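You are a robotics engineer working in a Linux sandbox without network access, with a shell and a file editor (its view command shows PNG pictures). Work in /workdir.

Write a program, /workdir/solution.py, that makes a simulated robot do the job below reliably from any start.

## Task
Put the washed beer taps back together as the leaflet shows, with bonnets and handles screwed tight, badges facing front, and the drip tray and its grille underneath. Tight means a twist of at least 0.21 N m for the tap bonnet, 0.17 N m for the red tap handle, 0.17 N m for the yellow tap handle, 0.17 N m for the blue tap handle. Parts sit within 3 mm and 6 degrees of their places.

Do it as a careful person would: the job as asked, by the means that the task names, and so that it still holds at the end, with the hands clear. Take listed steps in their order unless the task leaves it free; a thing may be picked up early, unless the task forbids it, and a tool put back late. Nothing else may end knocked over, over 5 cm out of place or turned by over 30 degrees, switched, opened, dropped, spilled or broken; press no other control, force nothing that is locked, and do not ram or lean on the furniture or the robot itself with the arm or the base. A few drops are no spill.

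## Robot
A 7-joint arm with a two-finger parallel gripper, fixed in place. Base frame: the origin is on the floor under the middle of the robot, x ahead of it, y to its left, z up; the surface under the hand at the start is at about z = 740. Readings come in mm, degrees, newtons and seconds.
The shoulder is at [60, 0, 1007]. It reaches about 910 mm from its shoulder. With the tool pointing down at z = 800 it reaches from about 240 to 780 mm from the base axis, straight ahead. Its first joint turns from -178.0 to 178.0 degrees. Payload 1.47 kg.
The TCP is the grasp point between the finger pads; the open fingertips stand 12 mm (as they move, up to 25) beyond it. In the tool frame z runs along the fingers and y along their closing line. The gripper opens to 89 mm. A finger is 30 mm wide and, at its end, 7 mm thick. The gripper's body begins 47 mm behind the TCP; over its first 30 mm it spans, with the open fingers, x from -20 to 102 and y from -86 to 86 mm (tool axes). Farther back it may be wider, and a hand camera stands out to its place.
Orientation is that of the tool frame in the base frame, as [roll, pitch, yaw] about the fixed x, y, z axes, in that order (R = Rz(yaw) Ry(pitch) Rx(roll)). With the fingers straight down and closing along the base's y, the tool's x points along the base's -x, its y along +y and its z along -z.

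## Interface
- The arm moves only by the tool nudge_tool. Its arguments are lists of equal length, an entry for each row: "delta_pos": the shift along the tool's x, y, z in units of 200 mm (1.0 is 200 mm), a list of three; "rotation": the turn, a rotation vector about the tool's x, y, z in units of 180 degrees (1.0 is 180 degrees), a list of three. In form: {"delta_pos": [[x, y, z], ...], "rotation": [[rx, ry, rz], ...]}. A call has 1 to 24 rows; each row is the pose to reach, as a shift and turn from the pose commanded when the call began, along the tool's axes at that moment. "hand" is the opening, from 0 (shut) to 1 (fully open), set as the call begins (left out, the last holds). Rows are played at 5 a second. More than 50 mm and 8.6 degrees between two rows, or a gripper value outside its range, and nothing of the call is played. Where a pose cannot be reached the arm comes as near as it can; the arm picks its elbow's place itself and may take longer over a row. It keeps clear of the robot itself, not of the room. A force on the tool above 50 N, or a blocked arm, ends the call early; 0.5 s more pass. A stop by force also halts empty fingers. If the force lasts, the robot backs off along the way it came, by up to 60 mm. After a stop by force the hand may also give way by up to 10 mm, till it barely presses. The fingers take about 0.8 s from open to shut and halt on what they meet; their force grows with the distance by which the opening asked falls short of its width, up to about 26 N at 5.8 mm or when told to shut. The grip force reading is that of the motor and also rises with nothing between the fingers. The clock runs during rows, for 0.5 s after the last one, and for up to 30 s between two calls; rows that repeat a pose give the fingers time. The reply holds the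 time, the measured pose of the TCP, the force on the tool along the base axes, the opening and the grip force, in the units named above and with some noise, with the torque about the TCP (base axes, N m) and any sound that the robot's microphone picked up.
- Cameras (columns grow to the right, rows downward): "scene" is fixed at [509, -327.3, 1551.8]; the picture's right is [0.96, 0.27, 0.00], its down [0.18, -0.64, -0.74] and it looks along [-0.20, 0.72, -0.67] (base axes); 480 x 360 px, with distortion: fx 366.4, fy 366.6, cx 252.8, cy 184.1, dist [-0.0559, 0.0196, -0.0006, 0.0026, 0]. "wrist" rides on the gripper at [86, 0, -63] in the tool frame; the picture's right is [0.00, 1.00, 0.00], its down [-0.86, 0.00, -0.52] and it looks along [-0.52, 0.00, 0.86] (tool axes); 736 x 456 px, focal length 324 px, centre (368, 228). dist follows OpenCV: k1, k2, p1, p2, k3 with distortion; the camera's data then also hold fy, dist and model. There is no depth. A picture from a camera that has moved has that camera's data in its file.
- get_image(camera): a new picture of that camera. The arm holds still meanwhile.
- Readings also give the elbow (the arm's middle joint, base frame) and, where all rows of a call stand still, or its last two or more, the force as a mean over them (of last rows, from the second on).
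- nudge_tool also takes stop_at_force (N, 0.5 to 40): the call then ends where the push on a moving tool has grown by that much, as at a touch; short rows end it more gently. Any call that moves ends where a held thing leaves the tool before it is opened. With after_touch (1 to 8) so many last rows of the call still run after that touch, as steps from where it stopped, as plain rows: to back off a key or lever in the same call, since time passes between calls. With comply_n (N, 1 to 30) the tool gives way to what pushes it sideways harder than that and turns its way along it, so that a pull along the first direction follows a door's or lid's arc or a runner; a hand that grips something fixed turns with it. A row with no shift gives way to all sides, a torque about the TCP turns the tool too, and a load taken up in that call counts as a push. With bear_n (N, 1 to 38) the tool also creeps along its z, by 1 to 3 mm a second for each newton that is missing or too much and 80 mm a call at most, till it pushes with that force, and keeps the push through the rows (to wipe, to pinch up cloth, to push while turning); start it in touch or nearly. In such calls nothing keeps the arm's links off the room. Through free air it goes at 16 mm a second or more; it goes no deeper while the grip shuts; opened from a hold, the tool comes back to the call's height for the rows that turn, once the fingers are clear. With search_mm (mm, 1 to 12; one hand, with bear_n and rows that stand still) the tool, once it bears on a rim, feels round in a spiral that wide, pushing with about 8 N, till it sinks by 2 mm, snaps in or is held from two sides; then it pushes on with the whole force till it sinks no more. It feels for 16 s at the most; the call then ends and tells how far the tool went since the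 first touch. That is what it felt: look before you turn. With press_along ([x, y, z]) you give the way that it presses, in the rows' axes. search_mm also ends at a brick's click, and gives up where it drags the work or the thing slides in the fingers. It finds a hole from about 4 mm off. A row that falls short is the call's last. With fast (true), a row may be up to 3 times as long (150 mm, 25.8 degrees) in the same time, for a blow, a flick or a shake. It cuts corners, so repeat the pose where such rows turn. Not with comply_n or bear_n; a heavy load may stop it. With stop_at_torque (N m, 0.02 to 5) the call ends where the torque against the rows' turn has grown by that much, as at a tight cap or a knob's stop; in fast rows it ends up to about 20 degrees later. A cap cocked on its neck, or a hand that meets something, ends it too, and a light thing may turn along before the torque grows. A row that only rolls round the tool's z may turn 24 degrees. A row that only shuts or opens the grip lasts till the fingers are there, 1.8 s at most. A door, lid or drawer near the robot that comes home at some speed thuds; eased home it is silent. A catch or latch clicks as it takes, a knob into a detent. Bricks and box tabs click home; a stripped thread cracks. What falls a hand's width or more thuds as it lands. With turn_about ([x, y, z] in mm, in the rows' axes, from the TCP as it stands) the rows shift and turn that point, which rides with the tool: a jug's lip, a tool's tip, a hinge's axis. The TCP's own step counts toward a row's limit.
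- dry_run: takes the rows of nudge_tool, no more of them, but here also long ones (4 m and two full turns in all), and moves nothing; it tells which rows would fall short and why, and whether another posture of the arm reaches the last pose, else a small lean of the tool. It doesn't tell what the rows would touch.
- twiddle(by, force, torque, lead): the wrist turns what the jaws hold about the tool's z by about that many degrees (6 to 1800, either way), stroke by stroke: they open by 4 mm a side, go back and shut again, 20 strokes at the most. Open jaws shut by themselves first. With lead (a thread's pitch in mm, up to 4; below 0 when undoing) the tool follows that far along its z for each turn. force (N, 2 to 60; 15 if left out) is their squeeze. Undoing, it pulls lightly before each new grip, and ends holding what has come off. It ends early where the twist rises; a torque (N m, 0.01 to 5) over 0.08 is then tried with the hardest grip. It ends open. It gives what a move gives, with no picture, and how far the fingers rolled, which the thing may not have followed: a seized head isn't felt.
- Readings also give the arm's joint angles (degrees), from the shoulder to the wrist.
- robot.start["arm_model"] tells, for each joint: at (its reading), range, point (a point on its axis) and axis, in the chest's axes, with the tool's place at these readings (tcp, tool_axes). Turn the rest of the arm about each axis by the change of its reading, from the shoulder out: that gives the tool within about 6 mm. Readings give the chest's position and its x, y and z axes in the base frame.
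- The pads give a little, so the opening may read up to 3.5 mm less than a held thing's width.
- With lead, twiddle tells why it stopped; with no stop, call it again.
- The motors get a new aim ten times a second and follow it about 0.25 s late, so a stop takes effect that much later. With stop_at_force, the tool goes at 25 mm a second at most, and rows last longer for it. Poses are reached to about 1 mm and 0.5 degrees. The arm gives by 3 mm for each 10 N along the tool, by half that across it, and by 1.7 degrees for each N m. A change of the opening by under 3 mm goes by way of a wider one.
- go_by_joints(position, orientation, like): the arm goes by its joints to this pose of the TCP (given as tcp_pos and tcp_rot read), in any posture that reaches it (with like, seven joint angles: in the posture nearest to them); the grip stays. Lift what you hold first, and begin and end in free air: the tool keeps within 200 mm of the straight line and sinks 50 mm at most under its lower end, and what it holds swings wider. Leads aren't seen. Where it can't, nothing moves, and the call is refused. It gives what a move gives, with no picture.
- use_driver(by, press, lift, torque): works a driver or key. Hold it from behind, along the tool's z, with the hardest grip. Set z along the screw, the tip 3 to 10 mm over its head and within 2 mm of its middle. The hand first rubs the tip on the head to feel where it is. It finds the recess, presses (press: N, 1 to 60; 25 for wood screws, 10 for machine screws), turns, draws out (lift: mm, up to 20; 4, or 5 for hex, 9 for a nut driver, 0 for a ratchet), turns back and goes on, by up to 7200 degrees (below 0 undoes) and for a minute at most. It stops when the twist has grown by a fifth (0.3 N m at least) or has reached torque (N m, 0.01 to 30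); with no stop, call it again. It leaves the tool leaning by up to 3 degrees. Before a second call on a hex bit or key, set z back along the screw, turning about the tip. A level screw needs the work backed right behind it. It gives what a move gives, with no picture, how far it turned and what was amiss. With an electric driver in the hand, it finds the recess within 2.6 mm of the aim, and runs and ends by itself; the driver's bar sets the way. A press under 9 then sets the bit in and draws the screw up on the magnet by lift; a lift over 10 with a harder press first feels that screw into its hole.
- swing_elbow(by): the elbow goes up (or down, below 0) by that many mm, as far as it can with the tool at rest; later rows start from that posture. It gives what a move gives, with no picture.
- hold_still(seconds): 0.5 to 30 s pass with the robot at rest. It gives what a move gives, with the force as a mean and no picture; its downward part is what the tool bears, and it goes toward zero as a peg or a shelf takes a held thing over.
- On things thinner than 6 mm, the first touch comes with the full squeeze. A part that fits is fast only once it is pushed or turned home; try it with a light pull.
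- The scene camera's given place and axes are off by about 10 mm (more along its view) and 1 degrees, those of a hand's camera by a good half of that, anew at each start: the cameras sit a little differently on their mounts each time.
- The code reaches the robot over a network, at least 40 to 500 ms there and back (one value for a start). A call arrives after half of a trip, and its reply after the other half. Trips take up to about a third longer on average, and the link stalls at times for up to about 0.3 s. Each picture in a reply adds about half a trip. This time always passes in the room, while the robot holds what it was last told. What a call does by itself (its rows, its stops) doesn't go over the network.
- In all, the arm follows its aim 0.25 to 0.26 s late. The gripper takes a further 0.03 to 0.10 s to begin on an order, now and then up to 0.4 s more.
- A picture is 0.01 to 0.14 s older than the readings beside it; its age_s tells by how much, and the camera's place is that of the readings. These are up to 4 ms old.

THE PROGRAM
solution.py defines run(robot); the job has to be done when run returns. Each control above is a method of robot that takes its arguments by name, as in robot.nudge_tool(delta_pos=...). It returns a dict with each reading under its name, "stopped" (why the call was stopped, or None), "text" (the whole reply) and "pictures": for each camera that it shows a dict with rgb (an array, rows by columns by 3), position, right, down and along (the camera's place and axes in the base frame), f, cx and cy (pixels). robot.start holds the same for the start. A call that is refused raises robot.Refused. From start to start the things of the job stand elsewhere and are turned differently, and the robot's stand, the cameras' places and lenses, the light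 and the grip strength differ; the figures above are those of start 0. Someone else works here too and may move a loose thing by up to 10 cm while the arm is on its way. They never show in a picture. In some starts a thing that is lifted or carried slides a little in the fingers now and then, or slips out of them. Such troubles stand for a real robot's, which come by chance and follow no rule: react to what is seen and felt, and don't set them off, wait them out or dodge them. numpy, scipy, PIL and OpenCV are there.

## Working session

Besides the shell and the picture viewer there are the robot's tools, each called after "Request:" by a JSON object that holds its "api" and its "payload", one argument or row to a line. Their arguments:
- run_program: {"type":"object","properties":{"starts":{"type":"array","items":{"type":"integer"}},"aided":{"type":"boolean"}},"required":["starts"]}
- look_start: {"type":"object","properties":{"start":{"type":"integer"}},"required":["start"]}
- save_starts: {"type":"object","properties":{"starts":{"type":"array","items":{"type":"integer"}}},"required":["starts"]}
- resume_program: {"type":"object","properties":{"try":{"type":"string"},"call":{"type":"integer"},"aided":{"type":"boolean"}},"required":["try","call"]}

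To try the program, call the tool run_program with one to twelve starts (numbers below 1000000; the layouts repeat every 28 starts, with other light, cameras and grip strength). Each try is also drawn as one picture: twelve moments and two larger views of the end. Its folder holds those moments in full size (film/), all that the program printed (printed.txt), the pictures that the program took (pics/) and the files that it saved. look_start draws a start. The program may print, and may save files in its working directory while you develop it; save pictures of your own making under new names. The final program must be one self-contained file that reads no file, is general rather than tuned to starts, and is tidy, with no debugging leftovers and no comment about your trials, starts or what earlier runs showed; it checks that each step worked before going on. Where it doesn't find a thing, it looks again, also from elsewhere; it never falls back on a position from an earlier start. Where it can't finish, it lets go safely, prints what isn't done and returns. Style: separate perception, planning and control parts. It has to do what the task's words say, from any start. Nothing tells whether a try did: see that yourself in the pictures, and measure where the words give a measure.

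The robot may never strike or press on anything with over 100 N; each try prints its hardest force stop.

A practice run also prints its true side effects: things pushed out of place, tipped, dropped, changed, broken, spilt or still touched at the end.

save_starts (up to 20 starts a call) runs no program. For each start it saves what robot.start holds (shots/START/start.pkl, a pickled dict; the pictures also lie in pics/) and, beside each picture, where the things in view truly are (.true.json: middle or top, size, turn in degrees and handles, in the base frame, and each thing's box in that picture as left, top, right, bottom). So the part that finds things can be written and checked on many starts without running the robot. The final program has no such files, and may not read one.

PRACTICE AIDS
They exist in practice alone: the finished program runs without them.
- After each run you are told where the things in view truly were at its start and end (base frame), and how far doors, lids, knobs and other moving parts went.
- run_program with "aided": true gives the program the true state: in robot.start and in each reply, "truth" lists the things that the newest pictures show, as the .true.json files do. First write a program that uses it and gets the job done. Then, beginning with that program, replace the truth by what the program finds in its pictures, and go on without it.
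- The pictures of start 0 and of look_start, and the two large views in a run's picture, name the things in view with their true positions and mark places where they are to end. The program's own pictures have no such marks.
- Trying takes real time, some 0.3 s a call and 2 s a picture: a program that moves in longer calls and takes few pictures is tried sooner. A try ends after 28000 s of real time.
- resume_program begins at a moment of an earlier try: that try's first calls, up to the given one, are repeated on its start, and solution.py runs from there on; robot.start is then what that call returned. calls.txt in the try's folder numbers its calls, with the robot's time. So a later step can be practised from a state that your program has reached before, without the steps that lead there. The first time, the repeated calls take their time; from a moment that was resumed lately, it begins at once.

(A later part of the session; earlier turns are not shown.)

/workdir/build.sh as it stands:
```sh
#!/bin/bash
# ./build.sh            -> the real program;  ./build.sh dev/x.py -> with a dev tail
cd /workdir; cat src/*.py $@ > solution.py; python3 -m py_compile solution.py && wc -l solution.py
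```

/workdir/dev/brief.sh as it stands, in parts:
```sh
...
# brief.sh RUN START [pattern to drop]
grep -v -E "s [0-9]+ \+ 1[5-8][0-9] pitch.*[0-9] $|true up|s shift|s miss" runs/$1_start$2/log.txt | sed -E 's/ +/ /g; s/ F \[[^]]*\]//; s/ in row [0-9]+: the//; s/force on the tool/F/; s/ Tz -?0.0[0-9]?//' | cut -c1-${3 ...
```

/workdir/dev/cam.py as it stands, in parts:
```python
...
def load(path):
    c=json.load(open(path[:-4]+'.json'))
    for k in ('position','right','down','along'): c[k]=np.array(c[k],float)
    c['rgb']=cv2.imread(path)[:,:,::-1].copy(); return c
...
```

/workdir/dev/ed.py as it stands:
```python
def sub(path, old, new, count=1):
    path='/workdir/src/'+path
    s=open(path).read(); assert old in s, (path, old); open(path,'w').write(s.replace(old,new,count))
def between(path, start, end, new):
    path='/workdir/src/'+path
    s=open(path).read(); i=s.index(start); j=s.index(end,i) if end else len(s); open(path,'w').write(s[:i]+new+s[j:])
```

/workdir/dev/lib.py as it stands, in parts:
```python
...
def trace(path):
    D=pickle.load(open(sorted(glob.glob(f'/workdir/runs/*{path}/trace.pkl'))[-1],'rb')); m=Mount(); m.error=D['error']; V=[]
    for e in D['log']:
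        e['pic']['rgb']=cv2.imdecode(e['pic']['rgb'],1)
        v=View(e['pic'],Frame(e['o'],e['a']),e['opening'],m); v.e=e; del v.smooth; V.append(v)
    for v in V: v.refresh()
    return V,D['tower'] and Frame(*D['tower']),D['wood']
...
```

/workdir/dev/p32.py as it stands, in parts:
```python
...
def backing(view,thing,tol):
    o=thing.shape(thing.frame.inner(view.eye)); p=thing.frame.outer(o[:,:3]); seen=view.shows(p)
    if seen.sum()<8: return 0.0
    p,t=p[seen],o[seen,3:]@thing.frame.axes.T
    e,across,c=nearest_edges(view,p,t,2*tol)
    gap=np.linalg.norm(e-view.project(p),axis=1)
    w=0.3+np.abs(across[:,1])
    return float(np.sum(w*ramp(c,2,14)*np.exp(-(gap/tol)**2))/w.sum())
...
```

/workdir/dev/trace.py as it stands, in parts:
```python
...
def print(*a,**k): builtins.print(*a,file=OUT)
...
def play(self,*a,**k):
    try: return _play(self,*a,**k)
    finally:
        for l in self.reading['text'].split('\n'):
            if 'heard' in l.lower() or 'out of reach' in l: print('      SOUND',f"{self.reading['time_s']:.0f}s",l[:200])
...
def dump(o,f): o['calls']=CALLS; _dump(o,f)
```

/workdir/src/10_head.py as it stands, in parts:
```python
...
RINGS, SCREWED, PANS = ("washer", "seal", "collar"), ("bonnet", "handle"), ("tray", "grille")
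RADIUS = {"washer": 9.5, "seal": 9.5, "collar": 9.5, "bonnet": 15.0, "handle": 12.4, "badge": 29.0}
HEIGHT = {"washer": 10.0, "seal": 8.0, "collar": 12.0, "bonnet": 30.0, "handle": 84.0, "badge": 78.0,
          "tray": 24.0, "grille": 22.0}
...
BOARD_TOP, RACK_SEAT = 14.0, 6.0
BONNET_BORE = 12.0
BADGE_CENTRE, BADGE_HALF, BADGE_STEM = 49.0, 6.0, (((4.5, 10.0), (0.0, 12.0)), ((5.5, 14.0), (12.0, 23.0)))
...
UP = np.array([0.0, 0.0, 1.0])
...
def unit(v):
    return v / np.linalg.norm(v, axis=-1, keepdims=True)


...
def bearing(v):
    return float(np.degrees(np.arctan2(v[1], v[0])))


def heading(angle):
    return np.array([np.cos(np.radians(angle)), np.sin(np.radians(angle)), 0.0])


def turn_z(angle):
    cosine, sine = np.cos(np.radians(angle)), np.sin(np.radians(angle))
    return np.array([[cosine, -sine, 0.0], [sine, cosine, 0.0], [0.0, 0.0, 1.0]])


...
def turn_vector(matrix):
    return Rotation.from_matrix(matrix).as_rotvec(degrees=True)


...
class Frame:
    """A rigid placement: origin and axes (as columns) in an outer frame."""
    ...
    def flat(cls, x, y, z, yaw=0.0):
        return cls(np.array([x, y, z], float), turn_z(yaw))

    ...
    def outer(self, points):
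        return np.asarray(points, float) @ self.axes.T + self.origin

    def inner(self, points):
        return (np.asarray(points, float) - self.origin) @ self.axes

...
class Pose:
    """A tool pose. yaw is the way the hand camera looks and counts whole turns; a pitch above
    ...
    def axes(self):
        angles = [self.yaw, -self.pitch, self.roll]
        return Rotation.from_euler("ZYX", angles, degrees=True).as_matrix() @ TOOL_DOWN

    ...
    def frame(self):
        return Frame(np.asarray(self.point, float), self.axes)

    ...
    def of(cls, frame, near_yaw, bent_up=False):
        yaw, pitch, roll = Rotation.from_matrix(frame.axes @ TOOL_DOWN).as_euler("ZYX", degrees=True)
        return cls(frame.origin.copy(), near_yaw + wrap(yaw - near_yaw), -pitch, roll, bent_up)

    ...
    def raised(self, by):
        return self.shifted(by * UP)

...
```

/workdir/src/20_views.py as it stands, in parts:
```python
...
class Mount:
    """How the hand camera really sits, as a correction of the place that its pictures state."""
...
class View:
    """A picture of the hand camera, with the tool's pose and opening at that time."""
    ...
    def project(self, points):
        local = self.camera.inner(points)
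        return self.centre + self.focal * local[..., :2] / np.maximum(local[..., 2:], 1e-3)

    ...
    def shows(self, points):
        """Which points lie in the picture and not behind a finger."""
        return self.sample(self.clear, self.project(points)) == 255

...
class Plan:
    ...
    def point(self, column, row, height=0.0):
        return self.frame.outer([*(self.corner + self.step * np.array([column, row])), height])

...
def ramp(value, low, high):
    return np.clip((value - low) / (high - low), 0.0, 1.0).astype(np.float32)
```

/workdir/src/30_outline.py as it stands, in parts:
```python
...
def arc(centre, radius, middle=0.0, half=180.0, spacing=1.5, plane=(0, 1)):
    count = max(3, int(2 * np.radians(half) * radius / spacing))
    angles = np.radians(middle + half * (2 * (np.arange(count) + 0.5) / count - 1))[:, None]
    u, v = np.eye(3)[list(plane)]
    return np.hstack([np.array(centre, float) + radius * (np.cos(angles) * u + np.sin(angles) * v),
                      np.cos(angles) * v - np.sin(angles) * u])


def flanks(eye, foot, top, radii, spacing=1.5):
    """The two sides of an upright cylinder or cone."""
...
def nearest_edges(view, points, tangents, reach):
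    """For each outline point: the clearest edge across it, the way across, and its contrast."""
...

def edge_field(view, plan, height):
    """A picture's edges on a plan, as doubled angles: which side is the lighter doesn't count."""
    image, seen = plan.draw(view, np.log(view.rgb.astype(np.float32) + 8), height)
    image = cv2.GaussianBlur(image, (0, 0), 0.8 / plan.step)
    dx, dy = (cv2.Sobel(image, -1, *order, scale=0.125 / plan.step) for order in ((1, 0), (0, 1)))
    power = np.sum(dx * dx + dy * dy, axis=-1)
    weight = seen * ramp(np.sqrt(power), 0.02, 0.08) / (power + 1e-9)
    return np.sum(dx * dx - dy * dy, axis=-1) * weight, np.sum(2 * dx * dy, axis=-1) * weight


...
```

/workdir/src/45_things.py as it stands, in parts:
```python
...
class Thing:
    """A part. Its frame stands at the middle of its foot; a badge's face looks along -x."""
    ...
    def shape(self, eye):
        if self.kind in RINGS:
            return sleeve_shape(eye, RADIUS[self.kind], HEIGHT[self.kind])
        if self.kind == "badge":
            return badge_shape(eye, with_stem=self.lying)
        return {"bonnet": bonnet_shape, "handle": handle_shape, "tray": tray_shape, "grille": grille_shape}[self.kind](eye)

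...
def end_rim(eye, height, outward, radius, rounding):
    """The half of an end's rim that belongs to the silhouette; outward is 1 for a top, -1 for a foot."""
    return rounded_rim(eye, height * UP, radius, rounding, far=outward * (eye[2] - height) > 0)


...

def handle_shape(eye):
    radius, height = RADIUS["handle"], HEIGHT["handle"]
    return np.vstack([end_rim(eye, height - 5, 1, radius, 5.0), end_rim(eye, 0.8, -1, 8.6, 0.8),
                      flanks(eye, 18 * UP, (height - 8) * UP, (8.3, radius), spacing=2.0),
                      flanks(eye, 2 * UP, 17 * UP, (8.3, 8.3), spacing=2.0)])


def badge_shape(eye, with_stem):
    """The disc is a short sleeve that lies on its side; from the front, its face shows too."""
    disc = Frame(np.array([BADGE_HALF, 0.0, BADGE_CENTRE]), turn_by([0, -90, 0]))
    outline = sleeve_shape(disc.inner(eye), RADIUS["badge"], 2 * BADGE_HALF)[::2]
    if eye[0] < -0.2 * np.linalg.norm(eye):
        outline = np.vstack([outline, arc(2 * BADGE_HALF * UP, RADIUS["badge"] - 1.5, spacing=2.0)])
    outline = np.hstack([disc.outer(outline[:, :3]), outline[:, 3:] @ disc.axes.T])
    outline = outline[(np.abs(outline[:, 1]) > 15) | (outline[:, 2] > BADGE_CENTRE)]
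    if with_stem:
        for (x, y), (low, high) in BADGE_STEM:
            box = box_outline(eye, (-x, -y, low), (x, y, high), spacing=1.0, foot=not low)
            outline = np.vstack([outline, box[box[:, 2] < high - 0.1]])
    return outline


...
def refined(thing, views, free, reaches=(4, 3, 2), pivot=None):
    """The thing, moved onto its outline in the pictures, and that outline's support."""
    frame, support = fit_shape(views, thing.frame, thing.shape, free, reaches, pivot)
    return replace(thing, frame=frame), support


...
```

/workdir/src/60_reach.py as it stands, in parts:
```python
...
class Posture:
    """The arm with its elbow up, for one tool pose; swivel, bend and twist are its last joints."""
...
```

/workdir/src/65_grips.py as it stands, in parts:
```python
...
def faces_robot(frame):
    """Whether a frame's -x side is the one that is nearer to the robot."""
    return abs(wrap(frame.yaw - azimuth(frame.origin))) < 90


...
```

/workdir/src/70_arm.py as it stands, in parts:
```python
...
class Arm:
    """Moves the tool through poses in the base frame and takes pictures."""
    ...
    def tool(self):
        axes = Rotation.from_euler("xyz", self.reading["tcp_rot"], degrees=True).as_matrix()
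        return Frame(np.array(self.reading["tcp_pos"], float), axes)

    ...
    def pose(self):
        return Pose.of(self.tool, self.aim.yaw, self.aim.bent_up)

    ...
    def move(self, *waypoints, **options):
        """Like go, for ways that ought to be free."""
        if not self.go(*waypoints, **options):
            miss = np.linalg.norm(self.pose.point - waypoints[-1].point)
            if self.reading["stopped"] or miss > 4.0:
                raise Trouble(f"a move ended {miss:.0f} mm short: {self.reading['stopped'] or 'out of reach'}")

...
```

```bash
cd /workdir; cat > dev/x8.py <<'EOF'

def run(robot):
    arm=Arm(robot); P=Pose(np.array([450.,100,1050]),-100.0); arm.reading=robot.go_by_joints(position=P.point.tolist(),orientation=Rotation.from_matrix(P.axes).as_euler('xyz',degrees=True).tolist(),like=[float(a) for a in Posture.of(P).joints]); arm.aim=P
    def e(): return str(np.round(arm.pose.point-arm.aim.point,1))
    print('jump',e(),turn_vector(arm.tool.axes@arm.aim.axes.T))
    for name,rows,step,opt in [('1x1.8',1,1.8,{}),('1x1.8f',1,1.8,dict(stop_at_force=6)),('1x2.5',1,2.5,{}),('6x1.0f',6,1.0,dict(stop_at_force=6)),('5x1.8f',5,1.8,dict(stop_at_force=6)),('3x5f',3,5.0,dict(stop_at_force=6))]:
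        out=[]
        for k in range(6):
            arm.play([arm.aim.raised(-step*(i+1)) for i in range(rows)],**opt); out.append(e())
        print(name,' '.join(out))
        arm.move(P)
EOF
./build.sh dev/trace.py dev/x8.py
```

```text
2390 solution.py
```

Request:
{"api": "run_program", "payload": {
  "starts": [21]
}}

```text
start 21: the program ran to its end; ended at 55 s after 43 calls; force stops 0; side effects: none; picture: runs/031_start21/film.png
truly, at the start (base frame, mm): ball washer middle [254.0, -405.0, 745.0], turned 25.0 degrees; seal ring middle [200.0, -519.0, 744.0], turned -17.0 degrees; brass collar middle [390.0, -274.0, 746.0], turned -29.0 degrees; red badge middle [704.0, -4.0, 785.0], turned -140.0 degrees; ball washer middle [365.0, -573.0, 745.0], turned -108.0 degrees; seal ring middle [284.0, -312.0, 744.0], turned 33.0 degrees; brass collar middle [339.0, -240.0, 746.0], turned -31.0 degrees; yellow badge middle [755.0, -66.0, 785.0], turned -140.0 degrees; ball washer middle [317.0, -426.0, 745.0], turned 170.0 degrees; seal ring middle [317.0, -548.0, 744.0], turned 51.0 degrees; brass collar middle [629.0, -444.0, 746.0], turned 73.0 degrees; blue badge middle [652.0, 57.0, 785.0], turned -140.0 degrees; drip tray middle [503.0, -152.0, 752.0], turned -138.0 degrees; drip grille middle [508.0, -543.0, 751.0], turned -128.0 degrees; tap bonnet middle [401.0, -386.0, 755.0], turned 16.0 degrees; red tap handle middle [700.0, -127.0, 796.0], turned 45.0 degrees
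truly, at the end (base frame, mm): ball washer middle [254.0, -405.0, 745.0], turned 25.0 degrees; seal ring middle [200.0, -519.0, 744.0], turned -17.0 degrees; brass collar middle [390.0, -274.0, 746.0], turned -29.0 degrees; red badge middle [704.0, -4.0, 785.0], turned -140.0 degrees; ball washer middle [365.0, -573.0, 745.0], turned -108.0 degrees; seal ring middle [284.0, -312.0, 744.0], turned 33.0 degrees; brass collar middle [339.0, -240.0, 746.0], turned -31.0 degrees; yellow badge middle [755.0, -66.0, 785.0], turned -140.0 degrees; ball washer middle [317.0, -426.0, 745.0], turned 170.0 degrees; seal ring middle [317.0, -548.0, 744.0], turned 51.0 degrees; brass collar middle [629.0, -444.0, 746.0], turned 73.0 degrees; blue badge middle [652.0, 57.0, 785.0], turned -140.0 degrees; drip tray middle [503.0, -152.0, 752.0], turned -138.0 degrees; drip grille middle [508.0, -543.0, 751.0], turned -128.0 degrees; tap bonnet middle [401.0, -386.0, 755.0], turned 16.0 degrees; red tap handle middle [700.0, -127.0, 796.0], turned 45.0 degrees
```

```bash
cd /workdir; sed -E 's/ +/ /g' runs/031_start21/log.txt
```

```text
jump [-0.2 -0.1 0.1] [-0.3 0.2 -0.1]
1x1.8 [-0.2 -0.1 -0.2] [-0.2 0. 0.6] [-0.2 0. 0.2] [-0.2 -0.1 -0. ] [-0.8 1. -0.4] [-0.7 1. -0.5]
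1x1.8f [-0.3 0.2 -0.8] [-0.3 0. 0. ] [-0.2 -0.7 0.2] [ 0.2 -0.9 0.9] [ 0. -0.8 0.6] [0. 0.5 0.1]
1x2.5 [ 0.9 -0.6 0.8] [ 0.8 -0.5 1. ] [0.2 0.4 0.4] [-0.5 0.3 0.5] [ 0. -0.7 0.7] [-0.4 0.9 0.9]
6x1.0f [ 0.2 0.4 -0.1] [0. 0.3 0.4] [ 0.3 1. -0.3] [-0.1 0.8 -0.5] [ 0.1 -0.2 -1. ] [-1. -0.7 0. ]
5x1.8f [-0.2 0.9 0.4] [ 0.2 0.7 -0.2] [ 0.1 -0.3 -0.5] [ 0.4 -0.1 -0.2] [0.3 0.1 0.2] [-0.9 0.7 0.4]
3x5f [-0.5 0.9 0.1] [-1.1 0.2 0.5] [-1.6 0.2 1.3] [-0.3 0.5 1.3] [ 0.9 0.1 -0.6] [ 0. 0.9 -0.9]
```

```bash
cd /workdir; for s in 1 4 21 112 121 124 130 135; do echo -n "$s: "; grep -E "twist" runs/028_start$s/log.txt | sed -E 's/.*twist ([-0-9.]+).* w ([0-9.]+) .*/\1(\2)/' | tr '\n' ' '; echo; done; grep -B8 "twist 0.17" runs/028_start130/log.txt | sed -E 's/ +/ /g; s/ F \[[^]]*\]//' | cut -c1-150; cat > dev/p34.py <<'EOF'
import sys; sys.path.insert(0,'dev')
from lib import *
out=[]
for s in (1,4,21,112,121,124,130,135):
    V,T,w=trace(f'028_start{s}')
    for i,(v,n) in enumerate(zip(V,V[1:])):
        if n.e['held'] and not v.e['held'] and v.e['truth']:
            k=n.e['held'][0]; tip=v.tool.origin
            c=[t for t in v.e['truth'] if k in t['name'].split() and np.linalg.norm((t['centre']-tip)[:2])<(60 if k not in PANS else 130) and t['centre'][2]<820 and t['tilt']<3]
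            if c:
                t=min(c,key=lambda t:np.linalg.norm((t['centre']-tip)[:2]))
                out.append(dict(s=s,i=i,pic=v.e['pic'],o=v.e['o'],a=v.e['a'],opening=v.opening,err=v.mount.error,off=np.median(v.mount.offsets,axis=0),t=t,k=k,floor=T.origin[2]))
pickle.dump(out,open('dev/cache/hover.pkl','wb')); print(len(out))
EOF
python3 dev/p34.py
```

```text
1: 0.13(37.9) 0.25(33.0) 0.17(38.1) 0.26(32.3) 0.39(33.6) 
4: 0.25(37.6) 0.26(32.3) 0.23(38.1) 0.31(38.0) 0.29(32.4) 
21: 
112: 0.21(37.8) 0.25(37.7) 0.22(38.0) 0.26(32.4) 0.22(33.2) 
121: 0.05(38.1) 0.15(32.7) 0.11(38.4) 0.27(37.7) 0.21(32.4) 0.17(32.7) 
124: 0.27(37.8) 0.44(32.4) 0.31(37.8) 0.21(38.2) 0.25(32.3) 0.31(32.3) 
130: 0.28(38.2) 0.31(32.6) 0.21(38.1) 0.33(37.8) 0.31(32.4) 0.17(32.5) 
135: 0.07(38.5) 0.19(32.5) 0.25(37.8) 0.01(38.0) 0.27(32.5) 0.27(32.3) 
 [307] 2023s 720 + 180 pitch -0 Tz -0.03 w 25.0 27.8 
 [307] 2029s 900 + 180 pitch -0 Tz 0.05 w 24.7 28.0 
 [307] 2033s 1080 + 5 pitch 0 Tz -0.04 w 24.9 27.8 in row 4: the torque grew by the
 [307] 2036s 1085 + 7 pitch 0 Tz -0.03 w 24.8 27.2 in row 4: the torque grew by the
 [307] 2040s 1093 + 66 pitch -0 Tz 0.13 w 24.8 27.9 
 [307] 2044s 1159 + 66 pitch -0 Tz 0.16 w 24.9 27.5 
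 [307] 2049s 1225 + 66 pitch -0 Tz 0.17 w 24.6 28.2 
 spy [([603.0, 141.0, 1025.0], 77.0, 0)]
 [308] 2051s twist 0.17 Tz 0.02 w 32.5 0.0 
123
```

```bash
cd /workdir; cat > /tmp/e.py <<'EOF'
exec(open('dev/ed.py').read())
between('45_things.py','def handle_shape(eye):','def badge_shape','''def handle_shape(eye):
    """A painted cone with a rounded top, on a metal ferrule."""
    radius, height = RADIUS["handle"], HEIGHT["handle"]
    outline = [end_rim(eye, height - 4.5, 1, radius, 5.0), end_rim(eye, 0.8, -1, 8.6, 0.8),
               flanks(eye, (FERRULE + 2) * UP, (height - 8) * UP, (8.2, radius), spacing=2.0),
               flanks(eye, 2 * UP, (FERRULE - 1) * UP, (8.4, 8.4), spacing=2.0)]
    if abs(unit(eye - FERRULE * UP)[2]) < 0.9:
        outline.append(arc(FERRULE * UP, 8.2, bearing(eye), 60.0, spacing=0.7))
    return np.vstack(outline)


''')
sub('10_head.py','BONNET_BORE = 12.0','BONNET_BORE, FERRULE = 12.0, 16.0')
sub('30_outline.py','def edge_field(view','''def backing(view, frame, shape):
    """From 0 to 1, how well a shape lies on the edges of a picture that is taken from close by."""
    outline = shape(frame.inner(view.eye))
    outline = outline[view.shows(frame.outer(outline[:, :3]))]
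    if len(outline) < 8:
        return 0.0
    points = frame.outer(outline[:, :3])
    edges, _, contrast = nearest_edges(view, points, outline[:, 3:] @ frame.axes.T, 4.0)
    return float(np.mean(ramp(contrast, 2.0, 14.0) * np.exp(-np.sum((edges - view.project(points)) ** 2, axis=1) / 4)))


def edge_field(view''')
EOF
python3 /tmp/e.py; cat > dev/p35.py <<'EOF'
import sys; sys.path.insert(0,'dev')
from lib import *
import collections
rng=np.random.default_rng(0); R=collections.defaultdict(list)
for h in pickle.load(open('dev/cache/hover.pkl','rb')):
    m=Mount(); m.error=h['err']; m.offsets=[h['off']]*5; v=View(h['pic'],Frame(h['o'],h['a']),h['opening'],m); k=h['k']; t=h['t']
    z=h['floor']+{'badge':RACK_SEAT,'handle':BOARD_TOP}.get(k,0)
    yaw=t['yaw']+90
    if k=='badge' and not faces_robot(Frame.flat(*t['centre'][:2],z,yaw)): yaw+=180
    th=Thing(k,Frame.flat(*t['centre'][:2],z,yaw)); free='xyc' if k in PANS else 'xy'
    def fit(d):
        s=replace(th,frame=Frame(th.frame.origin+d,th.frame.axes)); f,sup=refined(s,[v],free,(5,3,2),Frame(s.middle,np.eye(3)))
        return f,sup,backing(v,f.frame,f.shape),np.linalg.norm(f.middle-s.middle)
    f,sup,b,sh=fit(rng.normal(0,.7,3)*[1,1,0]); e=(f.middle-th.middle)@turn_z(Pose.of(v.tool,0).yaw)
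    fa=[fit(d*heading(a)) for d,a in zip((6,9,14,40),rng.uniform(0,360,4))]
    R[k].append((e[0],e[1],sup,b,sh,max([x[2] for x in fa if x[3]<2.5],default=0),max([x[1] for x in fa if x[3]<2.5],default=0)))
for k,r in R.items():
    r=np.array(r); print(k,len(r),'bias',r[:,:2].mean(0),'sd',r[:,:2].std(0),'sup',np.sort(r[:,2])[:4],'back',np.sort(r[:,3])[:4],'shift',np.sort(r[:,4])[-2:],'FALSE back',np.sort(r[:,5])[-3:],'sup',np.sort(r[:,6])[-3:])
EOF
python3 dev/p35.py
```

```text
badge 24 bias [-0.19 -0.03] sd [0.45 0.42] sup [0.49 0.53 0.55 0.55] back [0.68 0.7  0.74 0.74] shift [1.83 2.27] FALSE back [0.29 0.38 0.44] sup [0.21 0.32 0.33]
washer 22 bias [0.11 0.01] sd [0.66 0.41] sup [0.35 0.52 0.58 0.58] back [0.45 0.54 0.55 0.56] shift [1.71 1.75] FALSE back [0.53 0.56 0.62] sup [0.48 0.48 0.53]
seal 20 bias [ 0.15 -0.07] sd [0.42 0.38] sup [0.81 0.94 0.97 0.97] back [0.52 0.87 0.88 0.91] shift [2.06 2.14] FALSE back [0.35 0.38 0.49] sup [0.34 0.34 0.4 ]
bonnet 12 bias [-0.09  0.17] sd [0.4  0.36] sup [0.5  0.51 0.54 0.57] back [0.51 0.58 0.6  0.6 ] shift [1.94 2.23] FALSE back [0.43 0.44 0.46] sup [0.38 0.39 0.43]
collar 22 bias [0.18 0.02] sd [0.36 0.37] sup [0.49 0.59 0.76 0.76] back [0.53 0.55 0.62 0.65] shift [1.77 1.81] FALSE back [0.51 0.51 0.52] sup [0.4  0.47 0.52]
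handle 9 bias [-0.51 -0.07] sd [0.45 0.31] sup [0.62 0.65 0.66 0.69] back [0.72 0.76 0.79 0.8 ] shift [1.63 1.88] FALSE back [0.34 0.37 0.41] sup [0.29 0.32 0.38]
tray 7 bias [-0.36  0.02] sd [0.89 0.31] sup [0.36 0.51 0.53 0.57] back [0.6  0.64 0.67 0.68] shift [1.06 1.07] FALSE back [0.58 0.6  0.6 ] sup [0.41 0.5  0.63]
grille 7 bias [0.48 0.54] sd [0.21 0.67] sup [0.91 0.95 0.99 1.  ] back [0.95 0.96 0.98 0.99] shift [2.13 2.98] FALSE back [0.84 0.86 0.92] sup [0.86 0.92 0.93]
```

```bash
cd /workdir; wc -l src/*.py; cat build.sh
```

```text
   155 src/10_head.py
    58 src/15_solids.py
   176 src/20_views.py
   191 src/30_outline.py
    84 src/40_tower.py
   221 src/45_things.py
   117 src/47_fallen.py
    68 src/48_room.py
   143 src/50_scene.py
   200 src/60_reach.py
   291 src/65_grips.py
   131 src/70_arm.py
   241 src/75_hand.py
   189 src/80_fitting.py
    59 src/90_run.py
  2324 total
#!/bin/bash
# ./build.sh            -> the real program;  ./build.sh dev/x.py -> with a dev tail
cd /workdir; cat src/*.py $@ > solution.py; python3 -m py_compile solution.py && wc -l solution.py
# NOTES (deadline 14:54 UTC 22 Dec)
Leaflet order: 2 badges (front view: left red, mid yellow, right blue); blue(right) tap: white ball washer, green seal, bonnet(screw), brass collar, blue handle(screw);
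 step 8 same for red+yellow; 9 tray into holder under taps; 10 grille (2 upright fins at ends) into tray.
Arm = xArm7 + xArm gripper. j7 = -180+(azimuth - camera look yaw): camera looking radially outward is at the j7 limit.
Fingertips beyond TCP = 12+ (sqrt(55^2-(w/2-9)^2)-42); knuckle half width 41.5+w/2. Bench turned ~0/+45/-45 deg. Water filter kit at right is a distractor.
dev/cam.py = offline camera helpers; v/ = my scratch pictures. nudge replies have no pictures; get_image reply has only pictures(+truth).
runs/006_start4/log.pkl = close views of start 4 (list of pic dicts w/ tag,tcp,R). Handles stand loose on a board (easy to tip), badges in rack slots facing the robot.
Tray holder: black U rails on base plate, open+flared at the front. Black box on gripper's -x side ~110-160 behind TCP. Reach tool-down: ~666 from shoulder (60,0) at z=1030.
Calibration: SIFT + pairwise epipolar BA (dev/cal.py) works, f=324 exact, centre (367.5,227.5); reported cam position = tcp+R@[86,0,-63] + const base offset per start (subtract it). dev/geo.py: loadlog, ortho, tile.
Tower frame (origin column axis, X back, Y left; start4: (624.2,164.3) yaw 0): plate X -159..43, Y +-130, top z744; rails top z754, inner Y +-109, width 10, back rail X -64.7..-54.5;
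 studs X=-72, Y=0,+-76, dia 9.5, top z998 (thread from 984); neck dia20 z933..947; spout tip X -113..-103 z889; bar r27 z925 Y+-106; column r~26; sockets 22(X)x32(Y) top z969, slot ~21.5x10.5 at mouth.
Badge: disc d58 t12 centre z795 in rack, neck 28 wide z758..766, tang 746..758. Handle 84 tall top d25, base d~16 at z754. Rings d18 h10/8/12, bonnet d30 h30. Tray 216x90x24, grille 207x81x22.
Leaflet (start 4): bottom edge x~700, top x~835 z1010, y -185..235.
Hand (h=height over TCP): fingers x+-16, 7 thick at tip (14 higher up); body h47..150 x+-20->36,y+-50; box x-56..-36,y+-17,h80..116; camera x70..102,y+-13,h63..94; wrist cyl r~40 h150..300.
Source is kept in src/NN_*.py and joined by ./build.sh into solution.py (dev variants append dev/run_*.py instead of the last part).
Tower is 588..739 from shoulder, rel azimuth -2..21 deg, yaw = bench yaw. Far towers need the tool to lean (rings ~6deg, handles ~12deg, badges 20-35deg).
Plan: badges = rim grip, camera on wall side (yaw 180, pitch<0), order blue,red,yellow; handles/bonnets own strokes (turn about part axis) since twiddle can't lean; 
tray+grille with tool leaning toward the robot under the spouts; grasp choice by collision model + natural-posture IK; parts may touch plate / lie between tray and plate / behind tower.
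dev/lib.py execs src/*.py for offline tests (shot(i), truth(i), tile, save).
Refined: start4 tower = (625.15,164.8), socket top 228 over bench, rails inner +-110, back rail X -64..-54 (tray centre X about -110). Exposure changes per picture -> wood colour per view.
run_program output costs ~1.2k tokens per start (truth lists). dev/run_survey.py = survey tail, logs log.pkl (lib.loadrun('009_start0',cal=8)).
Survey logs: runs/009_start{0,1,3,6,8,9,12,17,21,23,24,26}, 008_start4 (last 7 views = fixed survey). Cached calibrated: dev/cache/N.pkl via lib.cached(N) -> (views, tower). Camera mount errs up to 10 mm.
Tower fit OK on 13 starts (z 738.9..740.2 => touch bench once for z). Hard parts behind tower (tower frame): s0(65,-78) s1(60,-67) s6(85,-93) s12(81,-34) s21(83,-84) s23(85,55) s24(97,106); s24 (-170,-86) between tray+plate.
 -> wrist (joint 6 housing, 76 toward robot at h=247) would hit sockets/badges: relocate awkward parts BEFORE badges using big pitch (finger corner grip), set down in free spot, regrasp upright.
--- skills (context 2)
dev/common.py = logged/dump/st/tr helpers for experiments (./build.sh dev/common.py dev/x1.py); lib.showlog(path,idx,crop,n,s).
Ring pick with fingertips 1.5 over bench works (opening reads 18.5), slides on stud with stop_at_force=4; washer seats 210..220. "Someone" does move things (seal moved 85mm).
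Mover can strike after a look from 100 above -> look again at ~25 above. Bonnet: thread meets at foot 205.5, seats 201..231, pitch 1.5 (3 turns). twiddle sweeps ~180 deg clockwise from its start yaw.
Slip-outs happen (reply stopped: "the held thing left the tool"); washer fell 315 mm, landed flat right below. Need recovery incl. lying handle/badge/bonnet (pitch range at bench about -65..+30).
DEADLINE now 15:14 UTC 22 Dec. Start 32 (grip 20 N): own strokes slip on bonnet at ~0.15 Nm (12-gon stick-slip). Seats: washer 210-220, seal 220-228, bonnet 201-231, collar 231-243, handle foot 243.
Rings that snag at stud top drop home on release. Red handle on blue stud did not engage a thread.
resume_program diverges when force stops were involved (relative rows) - avoid.
```

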